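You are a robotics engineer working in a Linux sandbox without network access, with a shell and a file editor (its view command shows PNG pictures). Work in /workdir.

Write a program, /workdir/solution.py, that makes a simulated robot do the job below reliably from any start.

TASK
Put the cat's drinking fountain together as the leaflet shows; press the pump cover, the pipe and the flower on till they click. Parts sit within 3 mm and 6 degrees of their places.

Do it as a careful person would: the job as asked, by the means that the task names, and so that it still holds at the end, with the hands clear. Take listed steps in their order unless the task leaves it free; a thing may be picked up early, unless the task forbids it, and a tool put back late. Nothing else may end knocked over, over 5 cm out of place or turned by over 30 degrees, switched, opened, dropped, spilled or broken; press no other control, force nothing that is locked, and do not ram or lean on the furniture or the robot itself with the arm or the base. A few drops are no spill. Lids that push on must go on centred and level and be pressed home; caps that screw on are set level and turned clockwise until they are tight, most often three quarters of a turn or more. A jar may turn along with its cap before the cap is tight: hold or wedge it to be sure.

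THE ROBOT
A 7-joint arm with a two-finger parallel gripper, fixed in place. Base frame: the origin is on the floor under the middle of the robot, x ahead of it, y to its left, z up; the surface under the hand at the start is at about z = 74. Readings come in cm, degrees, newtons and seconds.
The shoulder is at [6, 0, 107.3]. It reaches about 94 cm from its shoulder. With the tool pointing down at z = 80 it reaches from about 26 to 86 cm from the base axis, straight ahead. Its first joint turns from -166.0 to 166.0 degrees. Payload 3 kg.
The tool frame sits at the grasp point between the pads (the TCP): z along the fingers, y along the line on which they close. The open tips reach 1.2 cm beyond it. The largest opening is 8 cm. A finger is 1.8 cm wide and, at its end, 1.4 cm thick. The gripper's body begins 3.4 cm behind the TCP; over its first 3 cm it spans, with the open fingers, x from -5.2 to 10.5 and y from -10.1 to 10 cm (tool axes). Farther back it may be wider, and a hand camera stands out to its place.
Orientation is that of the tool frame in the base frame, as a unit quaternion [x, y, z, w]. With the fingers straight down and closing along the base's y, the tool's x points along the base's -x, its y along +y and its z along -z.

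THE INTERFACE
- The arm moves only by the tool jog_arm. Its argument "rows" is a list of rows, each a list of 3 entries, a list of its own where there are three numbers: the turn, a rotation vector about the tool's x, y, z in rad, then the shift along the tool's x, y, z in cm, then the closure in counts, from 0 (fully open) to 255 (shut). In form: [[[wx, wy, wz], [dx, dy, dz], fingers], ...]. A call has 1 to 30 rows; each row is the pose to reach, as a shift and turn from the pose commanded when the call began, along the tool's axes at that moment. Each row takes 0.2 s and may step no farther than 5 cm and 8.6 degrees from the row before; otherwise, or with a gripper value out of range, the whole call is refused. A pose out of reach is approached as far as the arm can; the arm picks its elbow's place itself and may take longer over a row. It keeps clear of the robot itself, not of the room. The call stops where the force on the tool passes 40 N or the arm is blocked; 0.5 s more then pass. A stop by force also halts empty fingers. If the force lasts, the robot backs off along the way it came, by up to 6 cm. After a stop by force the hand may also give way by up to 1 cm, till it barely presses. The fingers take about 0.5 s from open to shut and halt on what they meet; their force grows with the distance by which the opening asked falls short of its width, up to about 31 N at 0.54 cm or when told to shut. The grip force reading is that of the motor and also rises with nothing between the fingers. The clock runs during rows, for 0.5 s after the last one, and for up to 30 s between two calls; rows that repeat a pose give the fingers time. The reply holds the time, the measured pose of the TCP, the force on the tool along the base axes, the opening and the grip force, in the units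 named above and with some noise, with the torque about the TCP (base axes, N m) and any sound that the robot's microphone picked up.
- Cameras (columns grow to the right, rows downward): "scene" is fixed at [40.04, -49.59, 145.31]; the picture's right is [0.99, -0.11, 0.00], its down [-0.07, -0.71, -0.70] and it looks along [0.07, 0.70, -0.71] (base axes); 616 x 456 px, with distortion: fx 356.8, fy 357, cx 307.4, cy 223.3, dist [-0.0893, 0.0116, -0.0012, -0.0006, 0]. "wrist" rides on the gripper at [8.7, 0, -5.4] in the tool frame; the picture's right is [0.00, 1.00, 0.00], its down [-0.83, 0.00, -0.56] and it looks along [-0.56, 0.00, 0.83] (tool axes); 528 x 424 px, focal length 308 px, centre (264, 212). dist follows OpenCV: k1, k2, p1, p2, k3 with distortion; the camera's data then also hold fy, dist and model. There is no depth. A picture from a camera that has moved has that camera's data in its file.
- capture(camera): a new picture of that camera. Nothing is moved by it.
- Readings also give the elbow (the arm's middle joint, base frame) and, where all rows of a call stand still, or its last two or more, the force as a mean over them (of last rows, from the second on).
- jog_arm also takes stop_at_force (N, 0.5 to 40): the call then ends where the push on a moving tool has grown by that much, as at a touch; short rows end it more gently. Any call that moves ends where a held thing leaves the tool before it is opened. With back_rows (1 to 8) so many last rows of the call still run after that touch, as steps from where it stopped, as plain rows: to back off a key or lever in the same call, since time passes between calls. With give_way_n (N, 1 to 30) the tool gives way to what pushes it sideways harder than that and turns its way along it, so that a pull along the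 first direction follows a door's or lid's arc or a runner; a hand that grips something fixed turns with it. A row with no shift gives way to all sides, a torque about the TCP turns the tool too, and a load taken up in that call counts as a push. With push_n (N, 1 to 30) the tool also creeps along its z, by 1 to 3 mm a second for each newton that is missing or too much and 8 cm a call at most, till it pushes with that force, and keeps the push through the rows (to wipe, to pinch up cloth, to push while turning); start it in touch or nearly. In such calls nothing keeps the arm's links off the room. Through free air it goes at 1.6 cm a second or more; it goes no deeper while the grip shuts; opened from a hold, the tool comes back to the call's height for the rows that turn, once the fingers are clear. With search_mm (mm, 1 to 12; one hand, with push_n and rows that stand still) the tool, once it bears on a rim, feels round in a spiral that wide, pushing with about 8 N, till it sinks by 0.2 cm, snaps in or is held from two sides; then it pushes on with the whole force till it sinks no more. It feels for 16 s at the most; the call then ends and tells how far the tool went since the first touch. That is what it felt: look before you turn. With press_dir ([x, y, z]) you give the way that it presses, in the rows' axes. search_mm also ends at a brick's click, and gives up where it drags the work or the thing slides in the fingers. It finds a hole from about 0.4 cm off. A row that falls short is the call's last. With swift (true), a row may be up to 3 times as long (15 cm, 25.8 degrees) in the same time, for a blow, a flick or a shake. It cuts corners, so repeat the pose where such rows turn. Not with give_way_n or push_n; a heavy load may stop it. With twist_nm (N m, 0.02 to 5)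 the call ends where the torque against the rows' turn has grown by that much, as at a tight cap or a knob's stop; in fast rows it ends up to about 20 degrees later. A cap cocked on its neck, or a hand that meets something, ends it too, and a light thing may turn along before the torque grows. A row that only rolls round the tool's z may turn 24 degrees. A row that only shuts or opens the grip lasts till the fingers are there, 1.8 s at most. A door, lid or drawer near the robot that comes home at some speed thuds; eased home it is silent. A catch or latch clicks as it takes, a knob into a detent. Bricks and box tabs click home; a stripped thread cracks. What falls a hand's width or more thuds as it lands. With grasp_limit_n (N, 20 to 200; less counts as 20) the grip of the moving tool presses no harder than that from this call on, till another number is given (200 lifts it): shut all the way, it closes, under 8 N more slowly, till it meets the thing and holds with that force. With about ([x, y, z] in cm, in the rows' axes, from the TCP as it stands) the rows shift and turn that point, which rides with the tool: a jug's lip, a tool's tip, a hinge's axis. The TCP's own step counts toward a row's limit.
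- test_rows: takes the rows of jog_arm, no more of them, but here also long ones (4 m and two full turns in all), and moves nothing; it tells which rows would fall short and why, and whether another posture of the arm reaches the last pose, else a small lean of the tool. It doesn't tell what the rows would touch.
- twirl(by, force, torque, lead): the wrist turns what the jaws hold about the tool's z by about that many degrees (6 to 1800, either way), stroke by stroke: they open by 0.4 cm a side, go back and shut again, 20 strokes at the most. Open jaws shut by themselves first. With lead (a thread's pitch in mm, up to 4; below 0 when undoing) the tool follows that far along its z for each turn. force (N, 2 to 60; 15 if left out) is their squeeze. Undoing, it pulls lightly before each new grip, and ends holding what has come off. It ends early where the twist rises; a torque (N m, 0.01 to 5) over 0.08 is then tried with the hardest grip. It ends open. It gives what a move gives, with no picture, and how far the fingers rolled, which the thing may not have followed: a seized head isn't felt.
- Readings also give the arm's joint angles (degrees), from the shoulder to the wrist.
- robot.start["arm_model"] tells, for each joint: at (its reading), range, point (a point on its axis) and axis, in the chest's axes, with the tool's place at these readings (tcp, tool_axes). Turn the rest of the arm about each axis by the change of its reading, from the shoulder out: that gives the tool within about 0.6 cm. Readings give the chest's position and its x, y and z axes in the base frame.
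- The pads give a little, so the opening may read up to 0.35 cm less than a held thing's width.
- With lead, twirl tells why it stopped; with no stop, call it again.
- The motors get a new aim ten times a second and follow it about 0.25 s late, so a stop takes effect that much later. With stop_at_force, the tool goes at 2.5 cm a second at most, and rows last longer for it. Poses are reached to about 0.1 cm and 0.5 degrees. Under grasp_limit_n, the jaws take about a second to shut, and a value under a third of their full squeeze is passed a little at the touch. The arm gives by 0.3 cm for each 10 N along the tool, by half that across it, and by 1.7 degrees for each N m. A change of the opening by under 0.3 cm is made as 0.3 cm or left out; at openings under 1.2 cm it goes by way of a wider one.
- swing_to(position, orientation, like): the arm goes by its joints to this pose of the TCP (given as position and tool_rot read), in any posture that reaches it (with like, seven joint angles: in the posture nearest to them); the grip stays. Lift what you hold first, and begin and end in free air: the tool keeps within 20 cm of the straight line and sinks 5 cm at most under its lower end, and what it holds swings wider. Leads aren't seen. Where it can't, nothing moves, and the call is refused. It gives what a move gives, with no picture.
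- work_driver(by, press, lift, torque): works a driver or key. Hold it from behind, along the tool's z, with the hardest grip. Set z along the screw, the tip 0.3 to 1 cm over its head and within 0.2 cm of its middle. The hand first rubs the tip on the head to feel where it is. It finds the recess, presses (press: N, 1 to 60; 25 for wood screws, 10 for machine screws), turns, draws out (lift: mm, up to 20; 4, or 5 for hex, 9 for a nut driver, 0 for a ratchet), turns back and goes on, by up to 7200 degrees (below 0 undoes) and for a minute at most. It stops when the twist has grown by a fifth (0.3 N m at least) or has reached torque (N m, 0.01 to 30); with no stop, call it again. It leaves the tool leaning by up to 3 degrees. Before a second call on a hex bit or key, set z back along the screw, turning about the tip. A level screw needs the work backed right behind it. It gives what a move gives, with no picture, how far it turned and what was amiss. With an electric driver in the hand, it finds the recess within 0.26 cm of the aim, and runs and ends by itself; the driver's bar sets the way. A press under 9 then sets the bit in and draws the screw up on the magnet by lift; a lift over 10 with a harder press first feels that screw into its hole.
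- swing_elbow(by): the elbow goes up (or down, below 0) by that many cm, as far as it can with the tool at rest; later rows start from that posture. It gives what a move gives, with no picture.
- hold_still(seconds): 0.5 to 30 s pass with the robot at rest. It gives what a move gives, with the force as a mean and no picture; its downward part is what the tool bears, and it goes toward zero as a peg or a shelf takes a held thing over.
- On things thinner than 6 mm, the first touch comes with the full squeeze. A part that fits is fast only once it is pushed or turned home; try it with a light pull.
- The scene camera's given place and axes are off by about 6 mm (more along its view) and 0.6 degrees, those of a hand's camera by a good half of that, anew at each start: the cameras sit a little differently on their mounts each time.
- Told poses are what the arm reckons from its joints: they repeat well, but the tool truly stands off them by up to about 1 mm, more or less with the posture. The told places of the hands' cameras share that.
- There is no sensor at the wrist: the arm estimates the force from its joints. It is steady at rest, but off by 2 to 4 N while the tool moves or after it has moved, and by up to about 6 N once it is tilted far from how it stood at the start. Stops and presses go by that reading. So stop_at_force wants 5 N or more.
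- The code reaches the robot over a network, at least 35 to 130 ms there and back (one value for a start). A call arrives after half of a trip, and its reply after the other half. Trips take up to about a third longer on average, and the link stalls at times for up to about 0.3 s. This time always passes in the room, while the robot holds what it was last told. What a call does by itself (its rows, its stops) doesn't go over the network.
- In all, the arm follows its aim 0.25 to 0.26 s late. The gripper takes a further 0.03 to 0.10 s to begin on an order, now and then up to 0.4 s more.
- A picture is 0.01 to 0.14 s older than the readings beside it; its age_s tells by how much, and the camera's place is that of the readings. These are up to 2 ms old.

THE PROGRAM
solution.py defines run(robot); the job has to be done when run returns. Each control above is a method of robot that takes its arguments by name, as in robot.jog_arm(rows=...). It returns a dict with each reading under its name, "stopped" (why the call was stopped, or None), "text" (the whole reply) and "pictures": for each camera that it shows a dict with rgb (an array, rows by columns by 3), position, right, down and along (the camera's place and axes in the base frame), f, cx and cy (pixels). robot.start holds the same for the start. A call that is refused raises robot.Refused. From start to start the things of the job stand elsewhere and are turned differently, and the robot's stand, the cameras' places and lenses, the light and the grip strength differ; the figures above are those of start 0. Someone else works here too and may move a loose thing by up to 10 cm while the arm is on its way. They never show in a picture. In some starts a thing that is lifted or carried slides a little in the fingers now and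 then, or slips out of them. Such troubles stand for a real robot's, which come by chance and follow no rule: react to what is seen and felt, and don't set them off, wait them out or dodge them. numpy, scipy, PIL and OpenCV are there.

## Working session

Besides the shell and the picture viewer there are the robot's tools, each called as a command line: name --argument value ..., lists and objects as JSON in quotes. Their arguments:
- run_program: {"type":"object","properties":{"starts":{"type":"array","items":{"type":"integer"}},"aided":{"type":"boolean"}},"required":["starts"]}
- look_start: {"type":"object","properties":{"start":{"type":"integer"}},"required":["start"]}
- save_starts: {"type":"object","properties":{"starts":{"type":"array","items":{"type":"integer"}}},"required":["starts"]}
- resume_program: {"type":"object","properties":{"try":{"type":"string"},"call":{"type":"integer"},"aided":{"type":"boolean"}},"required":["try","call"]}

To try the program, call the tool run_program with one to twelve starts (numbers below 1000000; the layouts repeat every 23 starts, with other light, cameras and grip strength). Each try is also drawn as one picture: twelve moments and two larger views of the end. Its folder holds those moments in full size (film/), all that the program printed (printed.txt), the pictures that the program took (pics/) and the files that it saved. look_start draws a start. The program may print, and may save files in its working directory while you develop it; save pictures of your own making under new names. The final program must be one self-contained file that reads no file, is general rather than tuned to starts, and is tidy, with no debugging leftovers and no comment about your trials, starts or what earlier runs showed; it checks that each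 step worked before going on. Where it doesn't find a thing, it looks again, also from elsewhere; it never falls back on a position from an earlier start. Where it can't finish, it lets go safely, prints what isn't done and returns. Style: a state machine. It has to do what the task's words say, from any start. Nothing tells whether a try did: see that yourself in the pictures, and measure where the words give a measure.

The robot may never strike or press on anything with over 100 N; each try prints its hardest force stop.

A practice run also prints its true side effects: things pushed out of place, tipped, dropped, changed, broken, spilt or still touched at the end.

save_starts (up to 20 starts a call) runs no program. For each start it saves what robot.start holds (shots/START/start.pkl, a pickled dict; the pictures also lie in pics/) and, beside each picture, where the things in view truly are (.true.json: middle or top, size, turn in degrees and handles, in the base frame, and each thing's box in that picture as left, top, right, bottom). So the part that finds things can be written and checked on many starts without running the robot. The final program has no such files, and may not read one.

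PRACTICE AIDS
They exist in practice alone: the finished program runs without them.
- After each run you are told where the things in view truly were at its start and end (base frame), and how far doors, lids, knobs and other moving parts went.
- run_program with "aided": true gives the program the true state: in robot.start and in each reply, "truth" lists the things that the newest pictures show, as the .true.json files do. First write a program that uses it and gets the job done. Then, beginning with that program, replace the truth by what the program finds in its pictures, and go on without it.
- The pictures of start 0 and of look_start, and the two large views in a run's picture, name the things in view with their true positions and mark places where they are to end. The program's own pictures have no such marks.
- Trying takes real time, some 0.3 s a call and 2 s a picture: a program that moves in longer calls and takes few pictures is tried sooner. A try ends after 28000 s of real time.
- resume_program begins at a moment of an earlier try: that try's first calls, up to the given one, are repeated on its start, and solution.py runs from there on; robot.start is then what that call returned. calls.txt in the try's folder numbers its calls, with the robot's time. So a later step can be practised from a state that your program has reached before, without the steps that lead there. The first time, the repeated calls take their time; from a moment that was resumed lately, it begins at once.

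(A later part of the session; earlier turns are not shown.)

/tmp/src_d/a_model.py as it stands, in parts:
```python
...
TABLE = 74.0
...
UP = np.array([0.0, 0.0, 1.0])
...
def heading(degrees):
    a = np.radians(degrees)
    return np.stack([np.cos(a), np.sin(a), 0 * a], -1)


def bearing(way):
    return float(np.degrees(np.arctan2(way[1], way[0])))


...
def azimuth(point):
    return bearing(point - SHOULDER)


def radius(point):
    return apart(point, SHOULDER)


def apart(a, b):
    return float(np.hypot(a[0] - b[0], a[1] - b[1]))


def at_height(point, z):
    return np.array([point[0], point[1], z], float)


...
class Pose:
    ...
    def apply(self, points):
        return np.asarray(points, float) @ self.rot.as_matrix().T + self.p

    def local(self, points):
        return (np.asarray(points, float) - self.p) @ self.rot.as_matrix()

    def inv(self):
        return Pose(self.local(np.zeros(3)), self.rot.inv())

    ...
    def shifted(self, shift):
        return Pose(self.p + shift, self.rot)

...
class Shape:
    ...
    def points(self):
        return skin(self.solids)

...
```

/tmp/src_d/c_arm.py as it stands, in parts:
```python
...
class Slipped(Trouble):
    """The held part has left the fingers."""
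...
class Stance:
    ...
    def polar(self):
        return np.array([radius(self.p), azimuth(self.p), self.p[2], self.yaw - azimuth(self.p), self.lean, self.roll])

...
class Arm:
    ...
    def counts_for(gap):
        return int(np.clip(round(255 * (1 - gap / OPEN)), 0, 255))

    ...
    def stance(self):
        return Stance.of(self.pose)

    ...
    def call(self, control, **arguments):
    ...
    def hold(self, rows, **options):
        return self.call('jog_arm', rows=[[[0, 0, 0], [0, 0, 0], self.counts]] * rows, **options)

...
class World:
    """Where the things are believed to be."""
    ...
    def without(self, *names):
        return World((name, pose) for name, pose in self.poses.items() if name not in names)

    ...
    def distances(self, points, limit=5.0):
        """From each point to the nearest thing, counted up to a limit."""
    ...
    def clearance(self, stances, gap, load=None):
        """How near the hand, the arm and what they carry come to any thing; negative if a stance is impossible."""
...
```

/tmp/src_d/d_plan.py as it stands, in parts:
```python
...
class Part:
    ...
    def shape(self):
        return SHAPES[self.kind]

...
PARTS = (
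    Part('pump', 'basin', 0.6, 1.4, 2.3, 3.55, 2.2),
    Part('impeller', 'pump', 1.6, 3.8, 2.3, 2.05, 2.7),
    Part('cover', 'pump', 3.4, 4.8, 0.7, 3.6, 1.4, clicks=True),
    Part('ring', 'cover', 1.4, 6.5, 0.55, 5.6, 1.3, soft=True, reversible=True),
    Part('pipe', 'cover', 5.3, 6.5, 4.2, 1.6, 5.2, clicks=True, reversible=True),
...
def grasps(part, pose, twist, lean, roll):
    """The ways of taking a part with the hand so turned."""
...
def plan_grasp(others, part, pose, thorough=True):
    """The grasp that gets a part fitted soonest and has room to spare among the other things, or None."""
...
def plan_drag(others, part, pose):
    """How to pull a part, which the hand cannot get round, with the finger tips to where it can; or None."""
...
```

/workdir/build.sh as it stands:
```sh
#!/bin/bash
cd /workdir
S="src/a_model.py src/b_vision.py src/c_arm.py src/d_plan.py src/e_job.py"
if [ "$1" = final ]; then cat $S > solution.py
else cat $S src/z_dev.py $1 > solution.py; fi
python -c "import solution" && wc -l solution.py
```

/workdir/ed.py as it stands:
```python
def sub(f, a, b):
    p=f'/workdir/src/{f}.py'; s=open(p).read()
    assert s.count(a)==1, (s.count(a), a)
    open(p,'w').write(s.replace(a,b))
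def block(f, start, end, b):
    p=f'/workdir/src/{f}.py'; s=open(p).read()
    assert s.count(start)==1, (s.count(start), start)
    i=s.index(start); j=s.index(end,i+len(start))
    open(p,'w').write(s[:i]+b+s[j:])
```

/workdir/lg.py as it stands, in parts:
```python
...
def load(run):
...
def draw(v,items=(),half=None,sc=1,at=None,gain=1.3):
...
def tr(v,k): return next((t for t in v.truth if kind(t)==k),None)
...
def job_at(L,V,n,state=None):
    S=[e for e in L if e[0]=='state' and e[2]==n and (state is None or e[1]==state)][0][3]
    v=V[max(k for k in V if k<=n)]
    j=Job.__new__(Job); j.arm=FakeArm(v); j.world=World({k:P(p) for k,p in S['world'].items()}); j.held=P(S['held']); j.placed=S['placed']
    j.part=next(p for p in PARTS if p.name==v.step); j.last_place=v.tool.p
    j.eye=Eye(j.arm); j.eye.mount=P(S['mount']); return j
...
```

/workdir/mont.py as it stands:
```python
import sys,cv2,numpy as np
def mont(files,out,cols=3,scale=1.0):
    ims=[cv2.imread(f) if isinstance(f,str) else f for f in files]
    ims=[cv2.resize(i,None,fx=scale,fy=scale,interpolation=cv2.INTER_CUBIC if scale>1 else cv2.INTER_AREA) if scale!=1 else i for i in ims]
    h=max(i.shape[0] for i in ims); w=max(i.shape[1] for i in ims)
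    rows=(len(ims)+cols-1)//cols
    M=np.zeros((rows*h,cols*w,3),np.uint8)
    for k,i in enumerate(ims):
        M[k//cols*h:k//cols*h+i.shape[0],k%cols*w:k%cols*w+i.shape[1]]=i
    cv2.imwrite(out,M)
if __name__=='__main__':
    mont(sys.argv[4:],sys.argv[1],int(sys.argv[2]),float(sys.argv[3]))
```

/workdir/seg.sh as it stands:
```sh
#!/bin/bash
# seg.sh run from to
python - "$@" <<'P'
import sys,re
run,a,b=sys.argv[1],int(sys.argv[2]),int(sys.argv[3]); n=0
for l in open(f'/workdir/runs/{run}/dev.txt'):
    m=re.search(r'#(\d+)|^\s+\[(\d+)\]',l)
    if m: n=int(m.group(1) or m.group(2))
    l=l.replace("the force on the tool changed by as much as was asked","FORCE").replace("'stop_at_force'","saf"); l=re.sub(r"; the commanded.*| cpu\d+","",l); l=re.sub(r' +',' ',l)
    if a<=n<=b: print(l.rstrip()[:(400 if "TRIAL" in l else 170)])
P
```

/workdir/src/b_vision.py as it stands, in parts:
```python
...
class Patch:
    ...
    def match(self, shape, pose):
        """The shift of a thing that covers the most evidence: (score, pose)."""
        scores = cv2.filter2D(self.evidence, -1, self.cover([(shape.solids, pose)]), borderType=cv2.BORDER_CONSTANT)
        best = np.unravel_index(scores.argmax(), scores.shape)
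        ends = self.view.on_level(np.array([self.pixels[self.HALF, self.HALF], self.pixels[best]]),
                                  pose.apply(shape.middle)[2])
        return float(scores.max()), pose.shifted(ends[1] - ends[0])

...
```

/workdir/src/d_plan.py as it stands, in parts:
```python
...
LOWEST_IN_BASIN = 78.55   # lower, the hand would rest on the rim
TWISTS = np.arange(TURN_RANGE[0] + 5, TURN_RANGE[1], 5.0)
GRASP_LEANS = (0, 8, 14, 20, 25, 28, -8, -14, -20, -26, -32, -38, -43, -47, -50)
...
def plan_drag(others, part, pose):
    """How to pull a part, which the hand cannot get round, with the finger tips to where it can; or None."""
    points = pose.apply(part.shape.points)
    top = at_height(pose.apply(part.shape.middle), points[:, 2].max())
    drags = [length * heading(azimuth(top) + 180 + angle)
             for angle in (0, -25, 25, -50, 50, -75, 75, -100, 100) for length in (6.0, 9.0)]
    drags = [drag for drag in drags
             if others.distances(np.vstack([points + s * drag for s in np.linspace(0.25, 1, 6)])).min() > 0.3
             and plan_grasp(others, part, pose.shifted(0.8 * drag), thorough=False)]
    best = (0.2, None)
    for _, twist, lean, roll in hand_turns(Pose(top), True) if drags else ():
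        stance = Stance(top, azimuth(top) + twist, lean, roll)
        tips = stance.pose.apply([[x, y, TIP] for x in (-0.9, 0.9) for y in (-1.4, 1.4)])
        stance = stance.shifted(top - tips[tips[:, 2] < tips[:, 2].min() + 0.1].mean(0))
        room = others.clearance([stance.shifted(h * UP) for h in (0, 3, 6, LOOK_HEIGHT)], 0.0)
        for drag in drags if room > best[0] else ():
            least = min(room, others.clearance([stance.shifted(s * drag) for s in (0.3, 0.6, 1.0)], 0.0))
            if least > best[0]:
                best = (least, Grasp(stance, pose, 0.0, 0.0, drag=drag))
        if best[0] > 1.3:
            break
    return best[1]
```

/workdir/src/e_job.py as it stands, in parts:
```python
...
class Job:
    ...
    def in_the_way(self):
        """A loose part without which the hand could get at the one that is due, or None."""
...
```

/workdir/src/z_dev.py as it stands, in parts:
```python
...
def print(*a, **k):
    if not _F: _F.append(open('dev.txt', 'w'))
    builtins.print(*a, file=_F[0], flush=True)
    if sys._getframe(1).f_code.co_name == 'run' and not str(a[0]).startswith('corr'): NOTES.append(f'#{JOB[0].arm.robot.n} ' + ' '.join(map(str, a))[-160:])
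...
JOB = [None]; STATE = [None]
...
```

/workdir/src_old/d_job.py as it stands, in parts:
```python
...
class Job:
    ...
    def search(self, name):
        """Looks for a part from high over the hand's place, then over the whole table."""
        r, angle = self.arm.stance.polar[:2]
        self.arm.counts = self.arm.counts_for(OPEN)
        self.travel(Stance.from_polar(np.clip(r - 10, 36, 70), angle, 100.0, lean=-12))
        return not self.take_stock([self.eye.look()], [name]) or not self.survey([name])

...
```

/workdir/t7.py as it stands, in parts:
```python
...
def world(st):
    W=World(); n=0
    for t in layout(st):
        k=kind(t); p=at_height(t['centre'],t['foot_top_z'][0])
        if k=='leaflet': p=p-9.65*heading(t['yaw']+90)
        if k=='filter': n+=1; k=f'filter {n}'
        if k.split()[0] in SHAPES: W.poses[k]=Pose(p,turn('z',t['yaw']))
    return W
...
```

```bash
cd /workdir; sed -n 55,63p runs/039_start10/calls.txt | cut -c1-200; python - <<'P'
from lg import *
L,V=load('039_start10'); L2,V2=load('039_start8')
print([n for n in V2 if 70<n<95])
for n in (55,61,64): print(n,tr(V[n],'impeller'))
mont([draw(V[n],sc=0.8) for n in (55,61,66)]+[draw(V2[n],sc=0.8) for n in [n for n in V2 if 82<n<95][:3]],'/tmp/a.png',3)
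P
./seg.sh 039_start8 50 88 | grep -v "recogn" | cut -c1-140
```

```text
55 99.5 s capture
56 101.3 s jog_arm
57 104.0 s jog_arm
58 105.2 s jog_arm
59 106.4 s jog_arm
60 107.6 s jog_arm
61 107.7 s capture
62 110.0 s jog_arm
63 112.4 s jog_arm
[76, 80, 83, 86, 88, 92]
55 {'name': 'pump impeller', 'centre': [62.7, 64.3, 75.6], 'size': [2.1, 2.1, 3.2], 'yaw': -13.0, 'tilt': 0, 'foot_top_z': [74.0, 77.2]}
61 {'name': 'pump impeller', 'centre': [68.3, 65.3, 74.9], 'size': [2.1, 2.1, 3.2], 'yaw': -58.0, 'tilt': 80, 'foot_top_z': [73.3, 76.6]}
64 {'name': 'pump impeller', 'centre': [68.3, 65.3, 74.9], 'size': [2.1, 2.1, 3.2], 'yaw': -58.0, 'tilt': 80, 'foot_top_z': [73.3, 76.6]}
 [50] on_find pump sup 0.76 d [-0.05 -0.01 0. ] tilt 0.0 tool [ 0.12 0.11 13.48] err [-0.02 -0.01 -0.02] ttilt 0
on_grasp pump #50 t94 grasp [68.47 58.2 77.5 -0.03 0. 0. ] n0
 #52 t99 {saf: 8.0} [42.04, 58.18, 77.5] F[-0.6, -0.1, 1.6] gap 5.11 0.0 []
 [56] on_grasp pump sup 0.84 d [-0.03 -0.01 0. ] tilt 0.0 tool [0.05 0.03 3.52] err [-0.06 -0.02 -0.02] ttilt 0
 [59] fit_from pump sup 0.83 d [ 0.01 -0. 0. ] tilt 0.3 tool [ 0.05 -0.01 3.52] err [ 0.01 -0. -0.05] ttilt 0
on_carry pump #59 t106
 [65] fit_from pump sup 0.78 d [ 0.03 -0.01 -0.02] tilt 0.7 tool [ 0.03 -0.02 3.54] err [ 0.02 0.03 -0.07] ttilt 0
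 [65] basin_shift basin sup 0.94 d [ 0.01 -0.03 0. ] tilt 0.0 tool [ 0.05 -0.04 13.3 ] err [0.01 0.03 0. ] ttilt 0
on_insert pump #65 t119
 #67 t125 {saf: 8.0} [57.19, 14.2, 79.67] F[0.0, -1.9, 1.3] gap 3.39 43.9 []
 [68] fit_from pump sup 0.80 d [0.01 0. 0. ] tilt 0.8 tool [0.03 0. 3.53] err [-0.05 -0.02 -0.09] ttilt 1
 #72 t131 {saf: 6.0} [57.15, 14.19, 78.56] F[-1.3, -0.7, 0.4] gap 3.39 43.8 []
on_check pump #74 t134
 [76] basin_shift basin sup 0.92 d [0.02 0.03 0. ] tilt 0.0 tool [ 3.52 -0.03 13.99] err [0.02 0.09 0. ] ttilt 0
 [76] at_home pump sup 0.73 d [ 0.01 -0.01 0. ] tilt 0.0 tool [ 3.52 -0.04 13.39] err [ 0.04 0.08 -0.02] ttilt 0
on_next pump #76 t135
on_approach impeller #76 t135
 [80] on_find impeller sup 0.75 d [-0.16 0.06 0. ] tilt 0.0 tool [ 0.11 -0.04 13.49] err [-0.03 0.02 0. ] ttilt 0
on_grasp impeller #80 t142 grasp [ 77.61 38.7 77.5 -65.11 0. 0. ] n0
 #82 t146 {saf: 8.0} [66.55, 48.52, 77.54] F[-0.1, -1.2, 1.9] gap 3.59 0.1 []
 [83] on_grasp impeller sup 0.05 d [-0.05 0.1 0.02] tilt 0.0 tool [0.08 0.07 3.49] err [-9.18 -1.38 0.02] ttilt 0
impeller: the part is no longer between the fingers
on_recover impeller #83 t146
on_approach impeller #84 t149
on_search impeller #84 t149
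 [88] on_find impeller sup 0.75 d [-0.07 0.01 -0. ] tilt 0.0 tool [-1.46 -0.02 11.49] err [ 0.04 0.01 -0. ] ttilt 0
on_approach impeller #88 t157
impeller: the hand cannot get at the part
on_recover impeller #88 t157
```

View /tmp/a.png

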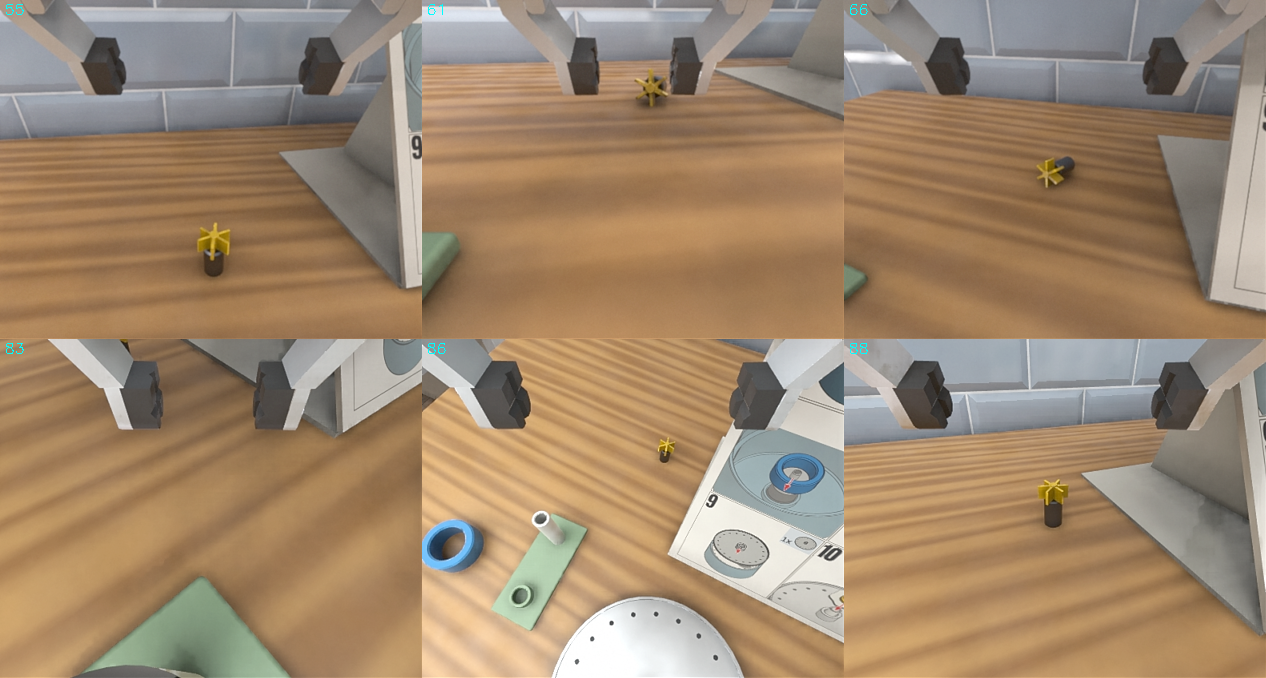

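```bash
cd /workdir; cat t7.py | head -30; cat layouts.py | head -20 | cut -c1-160; cat > t25.py <<'P'
import pickle,glob,numpy as np
for f in sorted(glob.glob('runs/*/log.pkl')):
    try: L=pickle.load(open(f,'rb'))
    except Exception: continue
    last={}; touched=set()
    for e in L:
        if e[0]!='view' or not isinstance(e[2],dict): continue
        d=e[2]
        for t in d.get('truth',[]):
            n=t['name']; c=np.array(t['centre'])
            if 'filter' in n and 'tray' not in n: continue
            if c[2]>77.95 and 'leaflet' not in n or np.hypot(*(c-d['tool'][0])[:2])<2 and d.get('held') is not None: touched.add(n)
            if n in last and n not in touched and np.linalg.norm(c-last[n])>2:
                print(f[5:-8],e[1],n,'r %.1f -> %.1f'%(np.hypot(last[n][0]-6,last[n][1]),np.hypot(c[0]-6,c[1])),'d %.1f'%np.linalg.norm(c-last[n]),t['tilt'])
            last[n]=c
P
python t25.py
```

```text
from lg import *
from layouts import layout
def world(st):
    W=World(); n=0
    for t in layout(st):
        k=kind(t); p=at_height(t['centre'],t['foot_top_z'][0])
        if k=='leaflet': p=p-9.65*heading(t['yaw']+90)
        if k=='filter': n+=1; k=f'filter {n}'
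        if k.split()[0] in SHAPES: W.poses[k]=Pose(p,turn('z',t['yaw']))
    return W
if __name__=='__main__':
  for st in range(12):
    W=world(st); out=[]
    for s in PARTS:
        t0=time.time(); pose=W.poses.pop(s.name); g=plan_grasp(W,s,pose)
        if g is None: out.append(f'{s.name} FAIL {time.time()-t0:.0f}s'); continue
        room=W.clearance([g.stance.shifted(h*UP) for h in (0,2,5,10)],g.opening); q=g.stance.polar
        if g.regrasps or room<1.3: out.append(f"{s.name} r{q[0]:.0f} tw{q[3]:.0f} l{q[4]:.0f} ro{q[5]:.0f} room{room:.1f} {time.time()-t0:.0f}s")
    print(st,out)
import pickle,json,numpy as np
def layout(s):
    T={}
    L=[json.load(open(f'shots/{s}/pics/000_scene.true.json'))['things']]+[o[2] for o in pickle.load(open(f'runs/007_start{s}/survey.pkl','rb'))]
    for l in L:
        for t in l: T[(t['name'],tuple(t['centre'][:2]))]=t
    return list(T.values())
if __name__=='__main__':
    import cv2
    from mont import mont
    ims=[]
    for s in range(12):
        im=np.full((400,600,3),255,np.uint8); f=lambda p:(int(300-p[1]*3.6),int(400-p[0]*3.6))
        for r in (79.5,86): cv2.circle(im,f((6,0)),int(r*3.6),(200,200,200),1)
        far=[]
        for t in layout(s):
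            c=np.array(t['centre'][:2]); 
            if t['name'] in('leaflet','drying stand') or t['size'][0]!=t['size'][1]:
                a=np.radians(t['yaw']); u=np.array([np.cos(a),np.sin(a)])*t['size'][0]/2; v=np.array([-np.sin(a),np.cos(a)])*t['size'][1]/2
                cv2.polylines(im,[np.array([f(c+u+v),f(c+u-v),f(c-u-v),f(c-u+v)])],True,(0,128,0))
019_start0 45 fountain pump r 81.5 -> 87.4 d 9.0 0
021_start7 86 pump impeller r 72.4 -> 75.0 d 7.3 80
021_start8 87 pump impeller r 77.6 -> 86.4 d 9.6 80
022_start5 122 foam ring r 70.6 -> 73.0 d 6.5 0
023_start8 26 fountain basin r 53.0 -> 45.1 d 8.1 0
024_start10 75 foam ring r 70.2 -> 66.6 d 6.7 0
024_start3 26 fountain basin r 54.7 -> 61.1 d 6.5 0
024_start6 201 drinking dish r 60.4 -> 58.3 d 7.2 0
024_start9 112 foam ring r 69.0 -> 77.0 d 9.8 0
029_start8 109 pump cover r 74.9 -> 80.8 d 9.4 0
031_start8 12 foam ring r 75.9 -> 75.9 d 2.2 0
039_start10 61 pump impeller r 85.7 -> 90.3 d 5.7 80
039_start8 83 pump impeller r 77.6 -> 85.8 d 9.2 0
```

```bash
cd /workdir; cat > t26.py <<'P'
from t7 import *
from multiprocessing import Pool
def one(st):
    rng=np.random.default_rng(st); W=world(st); out=[]
    for i,s in enumerate(PARTS):
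        pose0=W.poses.pop(s.name); k=0
        for _ in range(60):
            if k>=6: break
            pose=Pose(at_height(pose0.p+rng.uniform(6,10)*heading(rng.uniform(0,360)),TABLE),pose0.rot)
            if W.distances(pose.apply(s.shape.points)).min()<1: continue
            k+=1; how='grasp'
            if not plan_grasp(W,s,pose):
                j=Job.__new__(Job); j.world=World({**W.poses,s.name:pose}); j.placed=[p.name for p in PARTS[:i]]
                how='clear' if j.in_the_way() else 'drag' if plan_drag(W,s,pose) else 'FAIL'
            out.append((st,s.name,how,pose.p,radius(pose.p),World({'leaflet':W.poses['leaflet']}).distances(pose.p[None]+UP,20)[0],World({'basin':W.poses['basin']}).distances(pose.p[None]+UP,20)[0]))
    return out
if __name__=='__main__':
    R=sum(Pool(2).map(one,range(12),1),[]); pickle.dump(R,open('/tmp/moves.pkl','wb'))
    import collections; print(collections.Counter(r[2] for r in R))
    print(' | '.join(f'{r[0]} {r[1][:4]} r{r[4]:.0f} L{r[5]:.0f} B{r[6]:.0f}' for r in R if r[2]=='FAIL'))
P
export OMP_NUM_THREADS=1 OPENBLAS_NUM_THREADS=1; time timeout 560 python t26.py
```

```text
Counter({'grasp': 694, 'FAIL': 21, 'drag': 4, 'clear': 1})
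1 pump r93 L20 B20 | 2 cove r89 L6 B20 | 2 cove r87 L3 B20 | 3 impe r84 L7 B20 | 3 filt r89 L9 B20 | 3 filt r93 L17 B20 | 3 filt r81 L4 B18 | 3 filt r91 L16 B20 | 4 pump r93 L13 B20 | 4 pump r92 L17 B20 | 5 filt r92 L20 B20 | 5 filt r90 L20 B20 | 7 pump r92 L7 B20 | 8 pump r92 L18 B20 | 8 pump r91 L20 B20 | 10 impe r90 L9 B20 | 10 filt r93 L20 B20 | 10 filt r93 L20 B20 | 10 filt r90 L20 B20 | 10 filt r91 L20 B20 | 11 filt r90 L20 B20
real	2m45.974s
user	5m22.536s
sys	0m0.121s
```

```bash
cd /workdir; cat > t27.py <<'P'
from lg import *
import collections
for run,n in (('039_start8',88),('039_start10',66)):
    L,V=load(run); j=job_at(L,V,n); part=PARTS[1]; pose=j.world.poses['impeller']; W=j.world.without('impeller')
    print(run,pose.p,radius(pose.p),azimuth(pose.p),pose.tilt,bearing(pose.axis),W.poses['leaflet'].local(pose.p))
    rng=np.random.default_rng(0); R=[]; C=collections.Counter()
    for _ in range(20000):
        tw,le,ro=rng.uniform(-95,185),round(rng.uniform(-60,60)),round(rng.uniform(-40,40))
        for g in grasps(part,pose,tw,le,ro):
            C['g']+=1
            if g.stance.reachable:
                C['r']+=1; R.append((W.clearance([g.stance],g.opening),W.clearance([g.stance.shifted(h*UP) for h in (0,2,5,10)],g.opening),tw,le,ro))
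    print(C); print(np.array(sorted(R)[-5:])); print(np.array(sorted(R,key=lambda r:r[1])[-3:]))
P
python t27.py
```

```text
039_start8 [75.74 50.01 74.  ] 85.81277562229927 35.64407513166285 2.2588727439225506e-06 -130.94015138795734 [-26.9   11.67  -0.  ]
Counter({'g': 10749, 'r': 1313})
[[ -0.03  -0.5   72.92  -6.   -26.  ]
 [  0.02  -0.48  82.96 -11.   -25.  ]
 [  0.04  -0.46  93.44 -21.   -24.  ]
 [  0.06  -0.4   86.97 -19.   -27.  ]
 [  0.36  -0.5   90.24 -18.   -26.  ]]
[[ -0.29  -0.36 125.48 -52.   -14.  ]
 [ -0.27  -0.36 122.09 -58.   -12.  ]
 [ -0.32  -0.36 124.85 -52.   -16.  ]]
039_start10 [69.83 65.5  74.65] 91.45650746754148 45.736243744812626 79.99999911119009 -168.31677379671117 [-29.37  10.08   0.65]
Counter({'g': 1394})
[]
[]
```

```bash
cd /workdir; ./build.sh
```

```text
2140 solution.py
```

run_program --starts '[28,30,31,32,33,34]' --aided true

```text
start 28: the program ran to its end; ended at 528 s after 341 calls; force stops 0; side effects: none; picture: runs/043_start28/film.png
truly, at the start (base frame, cm): fountain basin middle [58.3, -19.2, 77.9], turned -100.0 degrees; fountain pump middle [55.8, 23.1, 75.6], turned 155.0 degrees; pump impeller middle [45.3, 13.5, 75.6], turned 16.0 degrees; foam ring middle [76.1, -8.7, 75.1], turned -171.0 degrees; filter tray middle [50.9, -44.4, 75.0], turned -171.0 degrees; carbon filter middle [67.2, -60.9, 74.7], turned -53.0 degrees; carbon filter middle [49.6, -65.0, 74.7], turned 45.0 degrees; drinking dish middle [62.6, 3.4, 75.4], turned -104.0 degrees; pump cover middle [68.2, -46.0, 75.5], turned 153.0 degrees; riser pipe middle [82.5, 15.7, 77.7], turned -130.0 degrees; flower spout middle [67.1, -39.1, 75.2], turned 178.0 degrees
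truly, at the end (base frame, cm): fountain basin middle [58.3, -19.2, 77.9], turned -100.0 degrees; drinking dish middle [58.4, -19.2, 82.6], turned -127.0 degrees; flower spout middle [58.3, -19.2, 85.5], turned -169.0 degrees; leaflet middle [91.5, -21.2, 87.3], turned -92.0 degrees
#341 The fountain is assembled.

start 30: the program ran to its end; ended at 516 s after 330 calls; force stops 0; side effects: none; picture: runs/043_start30/film.png
truly, at the start (base frame, cm): fountain basin middle [59.2, -6.2, 77.9], turned -93.0 degrees; fountain pump middle [85.3, 27.4, 75.6], turned -166.0 degrees; pump impeller middle [76.1, 18.2, 75.6], turned 99.0 degrees; foam ring middle [73.6, 35.8, 75.1], turned -83.0 degrees; filter tray middle [58.0, -26.0, 75.0], turned 2.0 degrees; carbon filter middle [75.6, -33.8, 74.7], turned 150.0 degrees; carbon filter middle [51.0, -54.3, 74.7], turned 27.0 degrees; drinking dish middle [52.9, 13.8, 75.4], turned 89.0 degrees; pump cover middle [74.4, -8.6, 75.5], turned -45.0 degrees; riser pipe middle [60.5, 33.0, 77.7], turned -128.0 degrees; flower spout middle [43.9, -39.5, 75.2], turned 75.0 degrees
truly, at the end (base frame, cm): fountain basin middle [59.2, -6.2, 77.9], turned -93.0 degrees; drinking dish middle [59.2, -6.3, 82.6], turned 66.0 degrees; flower spout middle [59.2, -6.3, 85.5], turned 114.0 degrees; leaflet middle [92.9, -2.3, 87.3], turned -104.0 degrees
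#330 The fountain is assembled.

start 31: the program ran to its end; ended at 541 s after 342 calls; force stops 0; side effects: none; picture: runs/043_start31/film.png
truly, at the start (base frame, cm): fountain basin middle [57.1, 14.1, 77.9], turned -84.0 degrees; fountain pump middle [68.8, 59.6, 75.6], turned 60.0 degrees; pump impeller middle [66.6, 48.5, 75.6], turned -128.0 degrees; foam ring middle [50.7, 61.3, 75.1], turned -53.0 degrees; filter tray middle [52.5, -7.5, 75.0], turned 12.0 degrees; carbon filter middle [67.0, -10.9, 74.7], turned -82.0 degrees; carbon filter middle [77.9, -8.8, 74.7], turned 58.0 degrees; drinking dish middle [52.9, 35.5, 75.4], turned -77.0 degrees; pump cover middle [76.3, -25.9, 75.5], turned 91.0 degrees; riser pipe middle [58.7, 52.9, 77.7], turned -76.0 degrees; flower spout middle [55.7, -22.3, 75.2], turned -82.0 degrees; leaflet middle [78.5, 23.2, 87.3], turned -79.0 degrees; drying stand middle [55.3, 52.0, 75.1], turned -166.0 degrees
truly, at the end (base frame, cm): fountain basin middle [57.1, 14.1, 77.9], turned -84.0 degrees; drinking dish middle [57.0, 14.2, 82.6], turned -102.0 degrees; flower spout middle [57.1, 14.2, 85.5], turned -34.0 degrees; leaflet middle [78.5, 23.2, 87.3], turned -79.0 degrees
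#342 The fountain is assembled.

start 32: the program ran to its end; ended at 536 s after 347 calls; force stops 0; side effects: none; picture: runs/043_start32/film.png
truly, at the start (base frame, cm): fountain basin middle [57.3, 6.0, 77.9], turned -74.0 degrees; fountain pump middle [70.0, 46.7, 75.6], turned -76.0 degrees; pump impeller middle [35.4, 17.8, 75.6], turned 7.0 degrees; foam ring middle [69.1, 27.9, 75.1], turned 97.0 degrees; filter tray middle [52.7, -15.6, 75.0], turned 18.0 degrees; carbon filter middle [70.5, -33.8, 74.7], turned -89.0 degrees; carbon filter middle [79.4, -30.9, 74.7], turned -92.0 degrees; drinking dish middle [50.9, 28.0, 75.4], turned -80.0 degrees; pump cover middle [70.8, -9.0, 75.5], turned -40.0 degrees; riser pipe middle [61.7, 45.0, 77.7], turned -103.0 degrees; flower spout middle [59.2, -30.3, 75.2], turned 62.0 degrees
truly, at the end (base frame, cm): fountain basin middle [57.3, 6.0, 77.9], turned -74.0 degrees; drinking dish middle [57.4, 6.0, 82.6], turned -104.0 degrees; flower spout middle [57.3, 6.1, 85.5], turned 98.0 degrees; leaflet middle [89.8, 13.8, 87.3], turned -78.0 degrees
#149 ring: the part is not in its place | #347 The fountain is assembled.

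start 33: the program ran to its end; ended at 676 s after 414 calls; force stops 0; side effects: none; picture: runs/043_start33/film.png
truly, at the start (base frame, cm): fountain basin middle [51.5, 22.2, 77.9], turned -141.0 degrees; fountain pump middle [27.4, 48.3, 75.6], turned 16.0 degrees; pump impeller middle [62.7, 64.3, 75.6], turned -13.0 degrees; foam ring middle [50.8, 54.0, 75.1], turned 53.0 degrees; filter tray middle [60.2, -0.4, 75.0], turned -58.0 degrees; carbon filter middle [92.6, -6.4, 74.7], turned -74.0 degrees; carbon filter middle [74.1, -9.8, 74.7], turned 78.0 degrees; drinking dish middle [39.9, 39.8, 75.4], turned -148.0 degrees; pump cover middle [66.8, 26.2, 75.5], turned -162.0 degrees; riser pipe middle [51.4, 66.6, 77.7], turned -66.0 degrees; flower spout middle [76.9, 6.4, 75.2], turned 70.0 degrees
truly, at the end (base frame, cm): fountain basin middle [51.6, 22.4, 77.9], turned -144.0 degrees; drinking dish middle [51.5, 22.3, 82.6], turned 174.0 degrees; flower spout middle [51.6, 22.4, 85.5], turned 92.0 degrees; leaflet middle [85.5, 40.6, 87.3], turned -56.0 degrees
#184 pipe: the part left the fingers | #251 tray: the part is no longer between the fingers | #414 The fountain is assembled.

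start 34: the program ran to its end; ended at 556 s after 353 calls; force stops 0; side effects: none; picture: runs/043_start34/film.png
truly, at the start (base frame, cm): fountain basin middle [57.0, -19.1, 77.9], turned -100.0 degrees; fountain pump middle [81.1, 9.9, 75.6], turned -136.0 degrees; pump impeller middle [37.7, -9.4, 75.6], turned 166.0 degrees; foam ring middle [45.1, 7.8, 75.1], turned 56.0 degrees; filter tray middle [48.2, -42.8, 75.0], turned -18.0 degrees; carbon filter middle [50.8, -67.9, 74.7], turned -1.0 degrees; carbon filter middle [51.4, -59.3, 74.7], turned -122.0 degrees; drinking dish middle [64.2, 1.9, 75.4], turned -104.0 degrees; pump cover middle [70.2, -26.3, 75.5], turned 16.0 degrees; riser pipe middle [71.5, 18.6, 77.7], turned -77.0 degrees; flower spout middle [65.7, -42.8, 75.2], turned -72.0 degrees
truly, at the end (base frame, cm): fountain basin middle [57.0, -19.1, 77.9], turned -100.0 degrees; drinking dish middle [57.0, -19.1, 82.6], turned -125.0 degrees; flower spout middle [57.0, -19.1, 85.5], turned -56.0 degrees; leaflet middle [84.9, -28.7, 87.3], turned -98.0 degrees
#150 ring: the part is not in its place | #353 The fountain is assembled.
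```

```bash
cd /workdir; cat > mv.py <<'P'
import pickle,sys,numpy as np
from scipy.spatial.transform import Rotation as Rot
for run in sys.argv[1:]:
    L=pickle.load(open(f'runs/{run}/log.pkl','rb')); last={}
    for e in L:
        if e[0]!='view': continue
        for t in e[2]['truth']:
            n=t['name'].split()[-1]
            if n not in('basin','leaflet','stand'): continue
            c=np.r_[t['centre'][:2],t['yaw']/10]
            if n in last and np.abs(c-last[n][0]).max()>0.15: print(run,n,last[n][1],'->',e[1],e[2]['state'],e[2]['step'],(c-last[n][0]).round(2))
            last[n]=(c,e[1])
P
python mv.py 043_start{28,30,31,32,33,34} 039_start{3,6,24,27}; ./seg.sh 043_start33 176 275 | grep "^on_\|^[a-z]" | cut -c1-100 | tr '\n' ';'
```

```text
043_start33 basin 375 -> 383 on_check dish [ 0.1  0.2 -0.3]
on_set_down pipe #181 t295;pipe: the part left the fingers;on_recover pipe #184 t300;on_approach pipe #185 t302;on_search pipe #185 t302;on_approach pipe #189 t306;on_grasp pipe #192 t311 grasp [68.38 45.38 75.59 44.87 14. 0. ] n1;on_set_down pipe #201 t322;on_approach pipe #213 t350;on_grasp pipe #215 t356 grasp [67.88 45.68 79.4 0. 0. 0. ] n0;on_carry pipe #224 t368;on_insert pipe #229 t377;on_check pipe #241 t396;on_next pipe #243 t397;on_approach tray #243 t397;on_grasp tray #245 t400 grasp [54.21 -0.46 76.5 -0.02 0. 0. ] n0;tray: the part is no longer between the fingers;on_recover tray #251 t408;on_approach tray #254 t413;on_search tray #254 t413;on_approach tray #258 t417;on_grasp tray #260 t419 grasp [45.97 -0.46 76.5 -0.02 0. 0. ] n0;on_carry tray #267 t428;on_insert tray #271 t436;
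```

```bash
cd /workdir; ./seg.sh 043_start33 360 412 | cut -c1-150
```

```text
 [360] basin_shift basin sup 0.80 d [ 0.03 -0.01 -0. ] tilt 0.0 tool [ 3.44 -0.09 16.5 ] err [-0.05 -0.07 -0. ] ttilt 0
 [360] at_home filter sup 0.68 d [-0.01 -0. 0. ] tilt 0.0 tool [ 3.48 4.47 10.52] err [-0. 0.02 0.05] ttilt 0
on_next filter 2 #360 t592
on_approach dish #360 t592
 [362] on_find dish sup 1.00 d [ 0.01 -0.01 -0. ] tilt 0.0 tool [ 0.07 0.05 12.81] err [0.02 0.01 0. ] ttilt 0
on_grasp dish #362 t595 grasp [52.3 49.57 76.9 15.02 0. 0. ] n0
 #364 t600 {saf: 8.0} [39.92, 39.8, 76.88] F[0.6, 0.6, 0.6] gap 4.6 0.1 []
 [365] on_grasp dish sup 1.00 d [-0.01 0. -0. ] tilt 0.0 tool [-0.02 0.02 2.86] err [ 0.01 0.01 -0. ] ttilt 0
 [368] fit_in_hand dish sup 1.00 d [ 0. -0. 0.01] tilt 0.0 tool [-0.01 -0.01 2.85] err [0.02 0.02 0.05] ttilt 0
on_carry dish #368 t603
 [372] fit_in_hand dish sup 1.00 d [ 0. -0. 0.] tilt 0.3 tool [-0.01 -0.01 2.85] err [-0.02 0.03 -0.01] ttilt 0
on_insert dish #372 t611
 #374 t614 {saf: 8.0} [51.37, 22.16, 89.04] F[0.6, -0.1, -0.3] gap 2.91 38.2 []
 [375] fit_in_hand dish sup 1.00 d [ 0.01 -0. 0. ] tilt 0.3 tool [-0.01 -0.01 2.85] err [-0.02 -0.05 -0.01] ttilt 0
 #379 t624 {saf: 6.0} [51.36, 22.19, 83.95] F[0.7, 0.4, -1.4] gap 2.91 38.0 ["stopped in row 28: FORCE
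on_check dish #381 t627
 [383] basin_shift dish sup 1.00 d [0.02 0.14 0.02] tilt 0.0 tool [3.38 0.04 9.32] err [-0.04 -0.04 0.02] ttilt 0
 [383] at_home dish sup 1.00 d [0. 0. 0.02] tilt 0.0 tool [3.38 0.04 9.32] err [-0.04 -0.04 0.02] ttilt 0
 [383] on_check pipe sup 0.94 d [0.06 0.12 0. ] tilt 0.0 tool [ 3.27 0.13 11.24] err [-0.09 -0.02 -0.02] ttilt 0
on_next dish #383 t628
on_approach flower #383 t628
 [386] on_find flower sup 0.93 d [ 0.01 0.07 -0. ] tilt 0.0 tool [-0.05 0.02 12.01] err [-0.05 0.06 -0. ] ttilt 0
on_grasp flower #386 t633 grasp [71.15 5.21 76.05 -0.06 0. 0. ] n0
 #388 t638 {saf: 8.0} [76.84, 6.4, 76.09] F[0.8, 1.9, 1.6] gap 6.29 0.1 []
 [392] on_grasp flower sup 0.84 d [ 0.07 -0.02 -0.06] tilt 0.0 tool [-0.06 -0.07 2.03] err [ 0.02 0.04 -0.06] ttilt 0
 [395] fit_in_hand flower sup 0.88 d [ 0.01 -0.02 -0.06] tilt 0.4 tool [-0.07 -0.02 2.09] err [ 0.12 0.05 -0.06] ttilt 0
on_carry flower #395 t645
 [399] fit_in_hand flower sup 0.82 d [-0. -0.02 -0.05] tilt 0.4 tool [-0.08 -0.02 2.1 ] err [ 0.04 0.02 -0.08] ttilt 0
 [399] basin_shift dish sup 1.00 d [ 0.02 0.02 -0.03] tilt 0.0 tool [ 0.01 -0.02 8.22] err [-0.02 -0.01 -0.01] ttilt 0
on_insert flower #399 t654
 #401 t657 {saf: 8.0} [51.4, 22.38, 88.25] F[0.8, 1.1, 1.2] gap 4.63 37.5 []
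 [402] fit_in_hand flower sup 0.78 d [-0.01 -0.03 -0.04] tilt 0.4 tool [-0.08 -0.03 2.1 ] err [ 0.07 0.08 -0.06] ttilt 0
 #406 t664 {saf: 6.0} [51.46, 22.38, 86.49] F[0.9, 0.4, 1.8] gap 4.63 37.7 ["stopped in row 11: FORCE
 #407 t666 {'push_n': 20} [51.62, 22.45, 86.33] F[-0.6, 0.1, 20.1] gap 4.63 38.2 ['heard: snap']
on_check flower #411 t672
```

```bash
cd /workdir; python - <<'P'
import re,glob
for f in sorted(glob.glob('runs/*/dev.txt')):
    st=None;t0=0;seen=set()
    for l in open(f):
        m=re.match(r'(on_\w+) ([\w ]+?) #(\d+) t(\d+)',l)
        if m:
            st=m.group(1),m.group(2)
            if st[0] in('on_carry','on_set_down'): t0=int(m.group(4))
        if 'left the tool' in l and (st,t0) not in seen and not (st[1]=='ring' and st[0] in('on_insert','on_reseat','on_grasp')):
            seen.add((st,t0)); m=re.search(r't(\d+) .*?(\[.*?\]) F.*gap ([\d.]+)',l); print(f[5:-8],st,'dt',int(m.group(1))-t0,m.group(2),m.group(3))
P
```

```text
020_start0 ('on_carry', 'impeller') dt 4 [69.18, 27.71, 91.95] 0.0
021_start4 ('on_set_down', 'pump') dt 1 [62.28, 50.72, 79.33] 0.0
022_start5 ('on_recover', 'ring') dt 20 [58.15, -19.14, 86.57] 5.32
022_start5 ('on_recover', 'ring') dt 19 [57.98, -19.1, 88.31] 5.32
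023_start0 ('on_carry', 'filter 2') dt 5 [71.82, -7.75, 80.85] 0.0
023_start4 ('on_grasp', 'flower') dt 24 [81.46, 2.52, 78.97] 0.0
023_start8 ('on_set_down', 'pump') dt 7 [53.29, 43.25, 92.06] 0.0
024_start2 ('on_grasp', 'flower') dt 40 [81.03, -17.83, 78.69] 0.0
024_start6 ('on_recover', 'ring') dt 25 [55.52, 26.32, 87.15] 5.29
024_start6 ('on_set_down', 'pipe') dt 4 [57.95, 55.98, 84.25] 0.0
024_start6 ('on_carry', 'flower') dt 2 [74.56, 25.35, 79.29] 0.0Traceback (most recent call last):
  File "<stdin>", line 9, in <module>
TypeError: 'NoneType' object is not subscriptable
```

```bash
cd /workdir; python - <<'P'
import pickle,glob,numpy as np,collections
for f in sorted(glob.glob('runs/*/log.pkl')):
    try: L=pickle.load(open(f,'rb'))
    except Exception: continue
    D=collections.defaultdict(list)
    for e in L:
        if e[0]!='view' or not isinstance(e[2],dict): continue
        for t in e[2].get('truth',[]):
            if t['tilt']>160: D[t['name']].append((e[1],t['centre'][2]))
    for k,v in D.items(): print(f[5:-8],k,v[0],v[len(v)//2],v[-1])
P
ls pics | head -30 | tr '\n' ' '; python - <<'P'
from ed import *
block('d_plan','    top = at_height(pose.apply(part.shape.middle), points','    drags = [length','''    crest = points[points[:, 2] > points[:, 2].max() - 0.15]
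    top, nearest = crest.mean(0), min(crest, key=radius)
    top = next((p for p in np.linspace(top, nearest, 7)[:-1] if radius(p) < FARTHEST_TOUCH), nearest)
''')
sub('d_plan','TWISTS = ','FARTHEST_TOUCH = 88.5     # from the shoulder, along the table\nTWISTS = ')
P
cat > t28.py <<'P'
from t7 import *
R=[r for r in pickle.load(open('/tmp/moves.pkl','rb')) if r[2] in('FAIL','drag') and r[4]<92]
for st,name,how,p,r,l,b in R:
    W=world(st); i=[s.name for s in PARTS].index(name); W=W.without(*[s.name for s in PARTS[:i+1]])
    g=plan_drag(W,PARTS[i],Pose(p)); print(st,name[:4],how,'%.1f L%.0f'%(r,l),None if g is None else g.stance.polar[[0,3,4,5]].round(),end=' | ')
P
timeout 500 python t28.py
```

```text
big.png hand.png leaf_a.png leaf_b.png m.png m1.png m2.png ov.png ov2.png small.png 1 pump drag 89.5 L20 [ 88. 160. -38.   0.] | 1 pump drag 89.0 L20 [ 88. 165. -38.   0.] | 1 pump drag 88.8 L20 [ 88. 160. -38.   0.] | 2 cove FAIL 89.1 L6 None | 2 cove FAIL 86.6 L3 None | 3 impe drag 84.5 L8 [ 83. 120. -50.   6.] | 3 impe FAIL 83.8 L7 None | 3 filt FAIL 88.8 L9 None | 3 filt FAIL 80.7 L4 None | 3 filt FAIL 91.1 L16 [ 89. 186. -47.   6.] | 5 filt FAIL 92.0 L20 None | 5 filt FAIL 89.8 L20 [ 88. 180. -38.   0.] | 7 pump FAIL 91.8 L7 None | 8 pump FAIL 91.6 L18 None | 8 pump FAIL 91.3 L20 None | 10 impe FAIL 89.6 L9 [ 88. 151. -50.   6.] | 10 filt FAIL 89.9 L20 [ 88. 160. -43.   0.] | 10 filt FAIL 91.1 L20 [ 89. 175. -47.   0.] | 11 filt FAIL 90.1 L20 [ 88. 175. -38.   0.] | 
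```

View /workdir/pics/leaf_a.png

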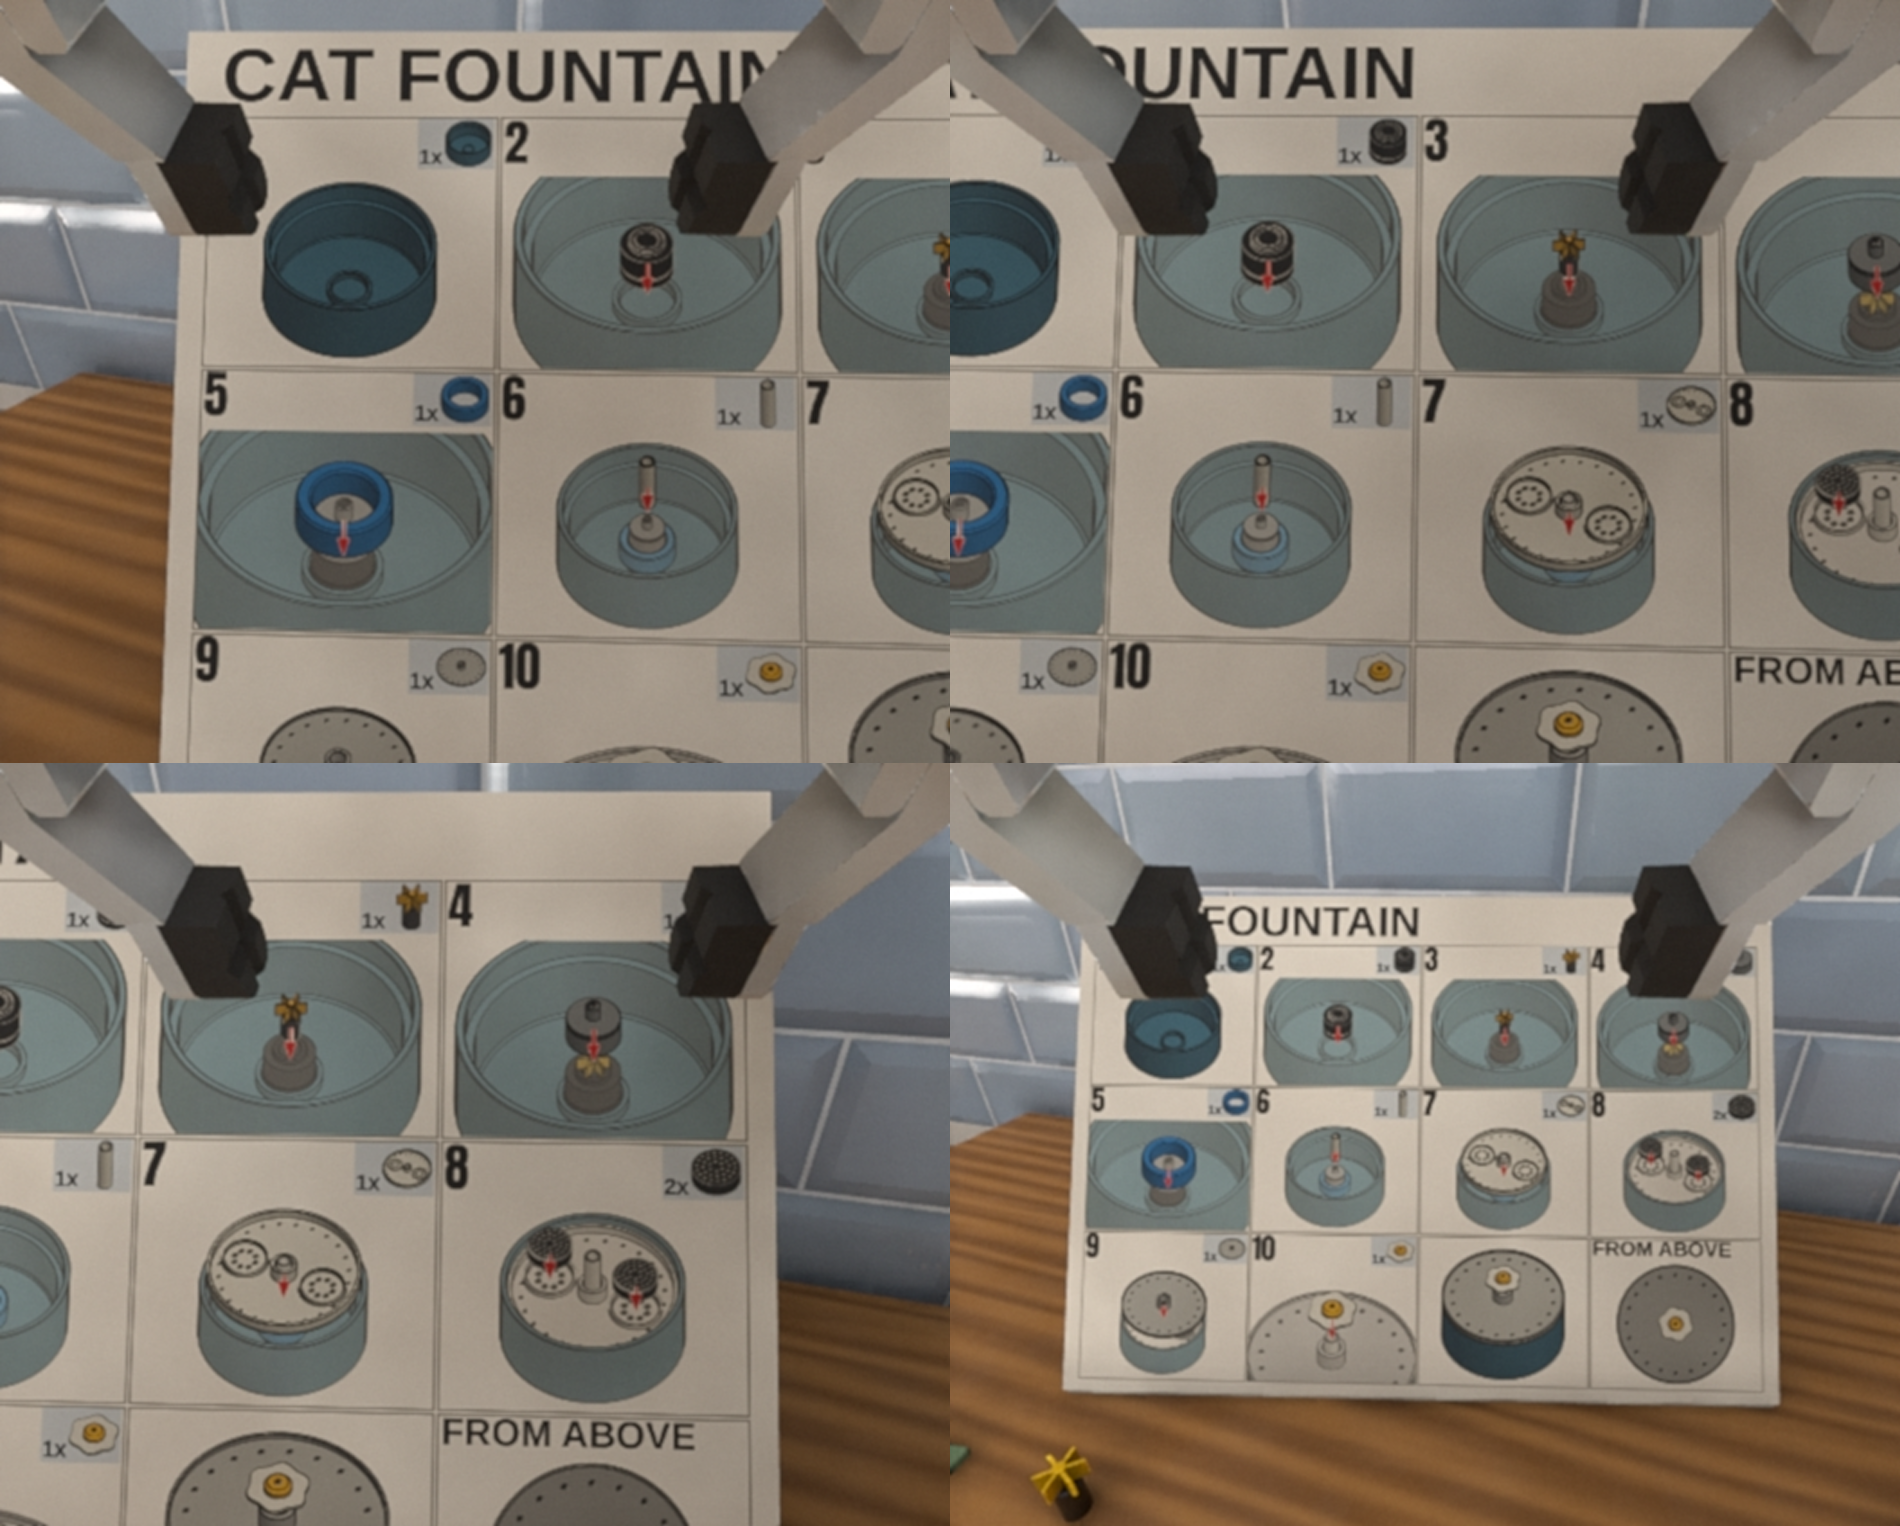

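```bash
cd /workdir; cat > xdrop.py <<'P'
CAP = 1500
_rng = np.random.default_rng()
BUDGET = {p.name: int(_rng.uniform(1, 38)) for p in PARTS}
_jog = Arm.jog
def jog(self, poses, **o):
    job = JOB[0]; n = job.part.name
    if job.held is not None and STATE[0] in ('on_carry', 'on_set_down') and BUDGET[n] is not None and not o:
        k = BUDGET[n]
        near = [i for i, p in enumerate(poses) if apart(p.p, job.world.poses['basin'].p) < 12.5]
        if near and 'tray' not in job.placed: k = min(k, near[0])
        if k < len(poses):
            BUDGET[n] = None
            if k > 20: _jog(self, poses[:k - 10]); poses = poses[k - 10:]; k = 10
            base = self.pose.inv(); wide = self.counts_for(min(8, self.gap + (3.5 if job.part.soft else 1.0)))
            use = (poses + [poses[-1]] * 3)[:k + 3]; use += [use[-1]] * 3
            rows = [[(base * p).rot.as_rotvec().tolist(), (base * p).p.tolist(), 255 if i < k else wide] for i, p in enumerate(use)]
            self.call('jog_arm', rows=rows); self.hold(4)
            print('DROP', n, poses[k].p); raise Slipped('D')
        BUDGET[n] -= len(poses) + 2
        BUDGET[n] = max(BUDGET[n], 0)
    return _jog(self, poses, **o)
Arm.jog = jog
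P
./build.sh xdrop.py
```

```text
2165 solution.py
```

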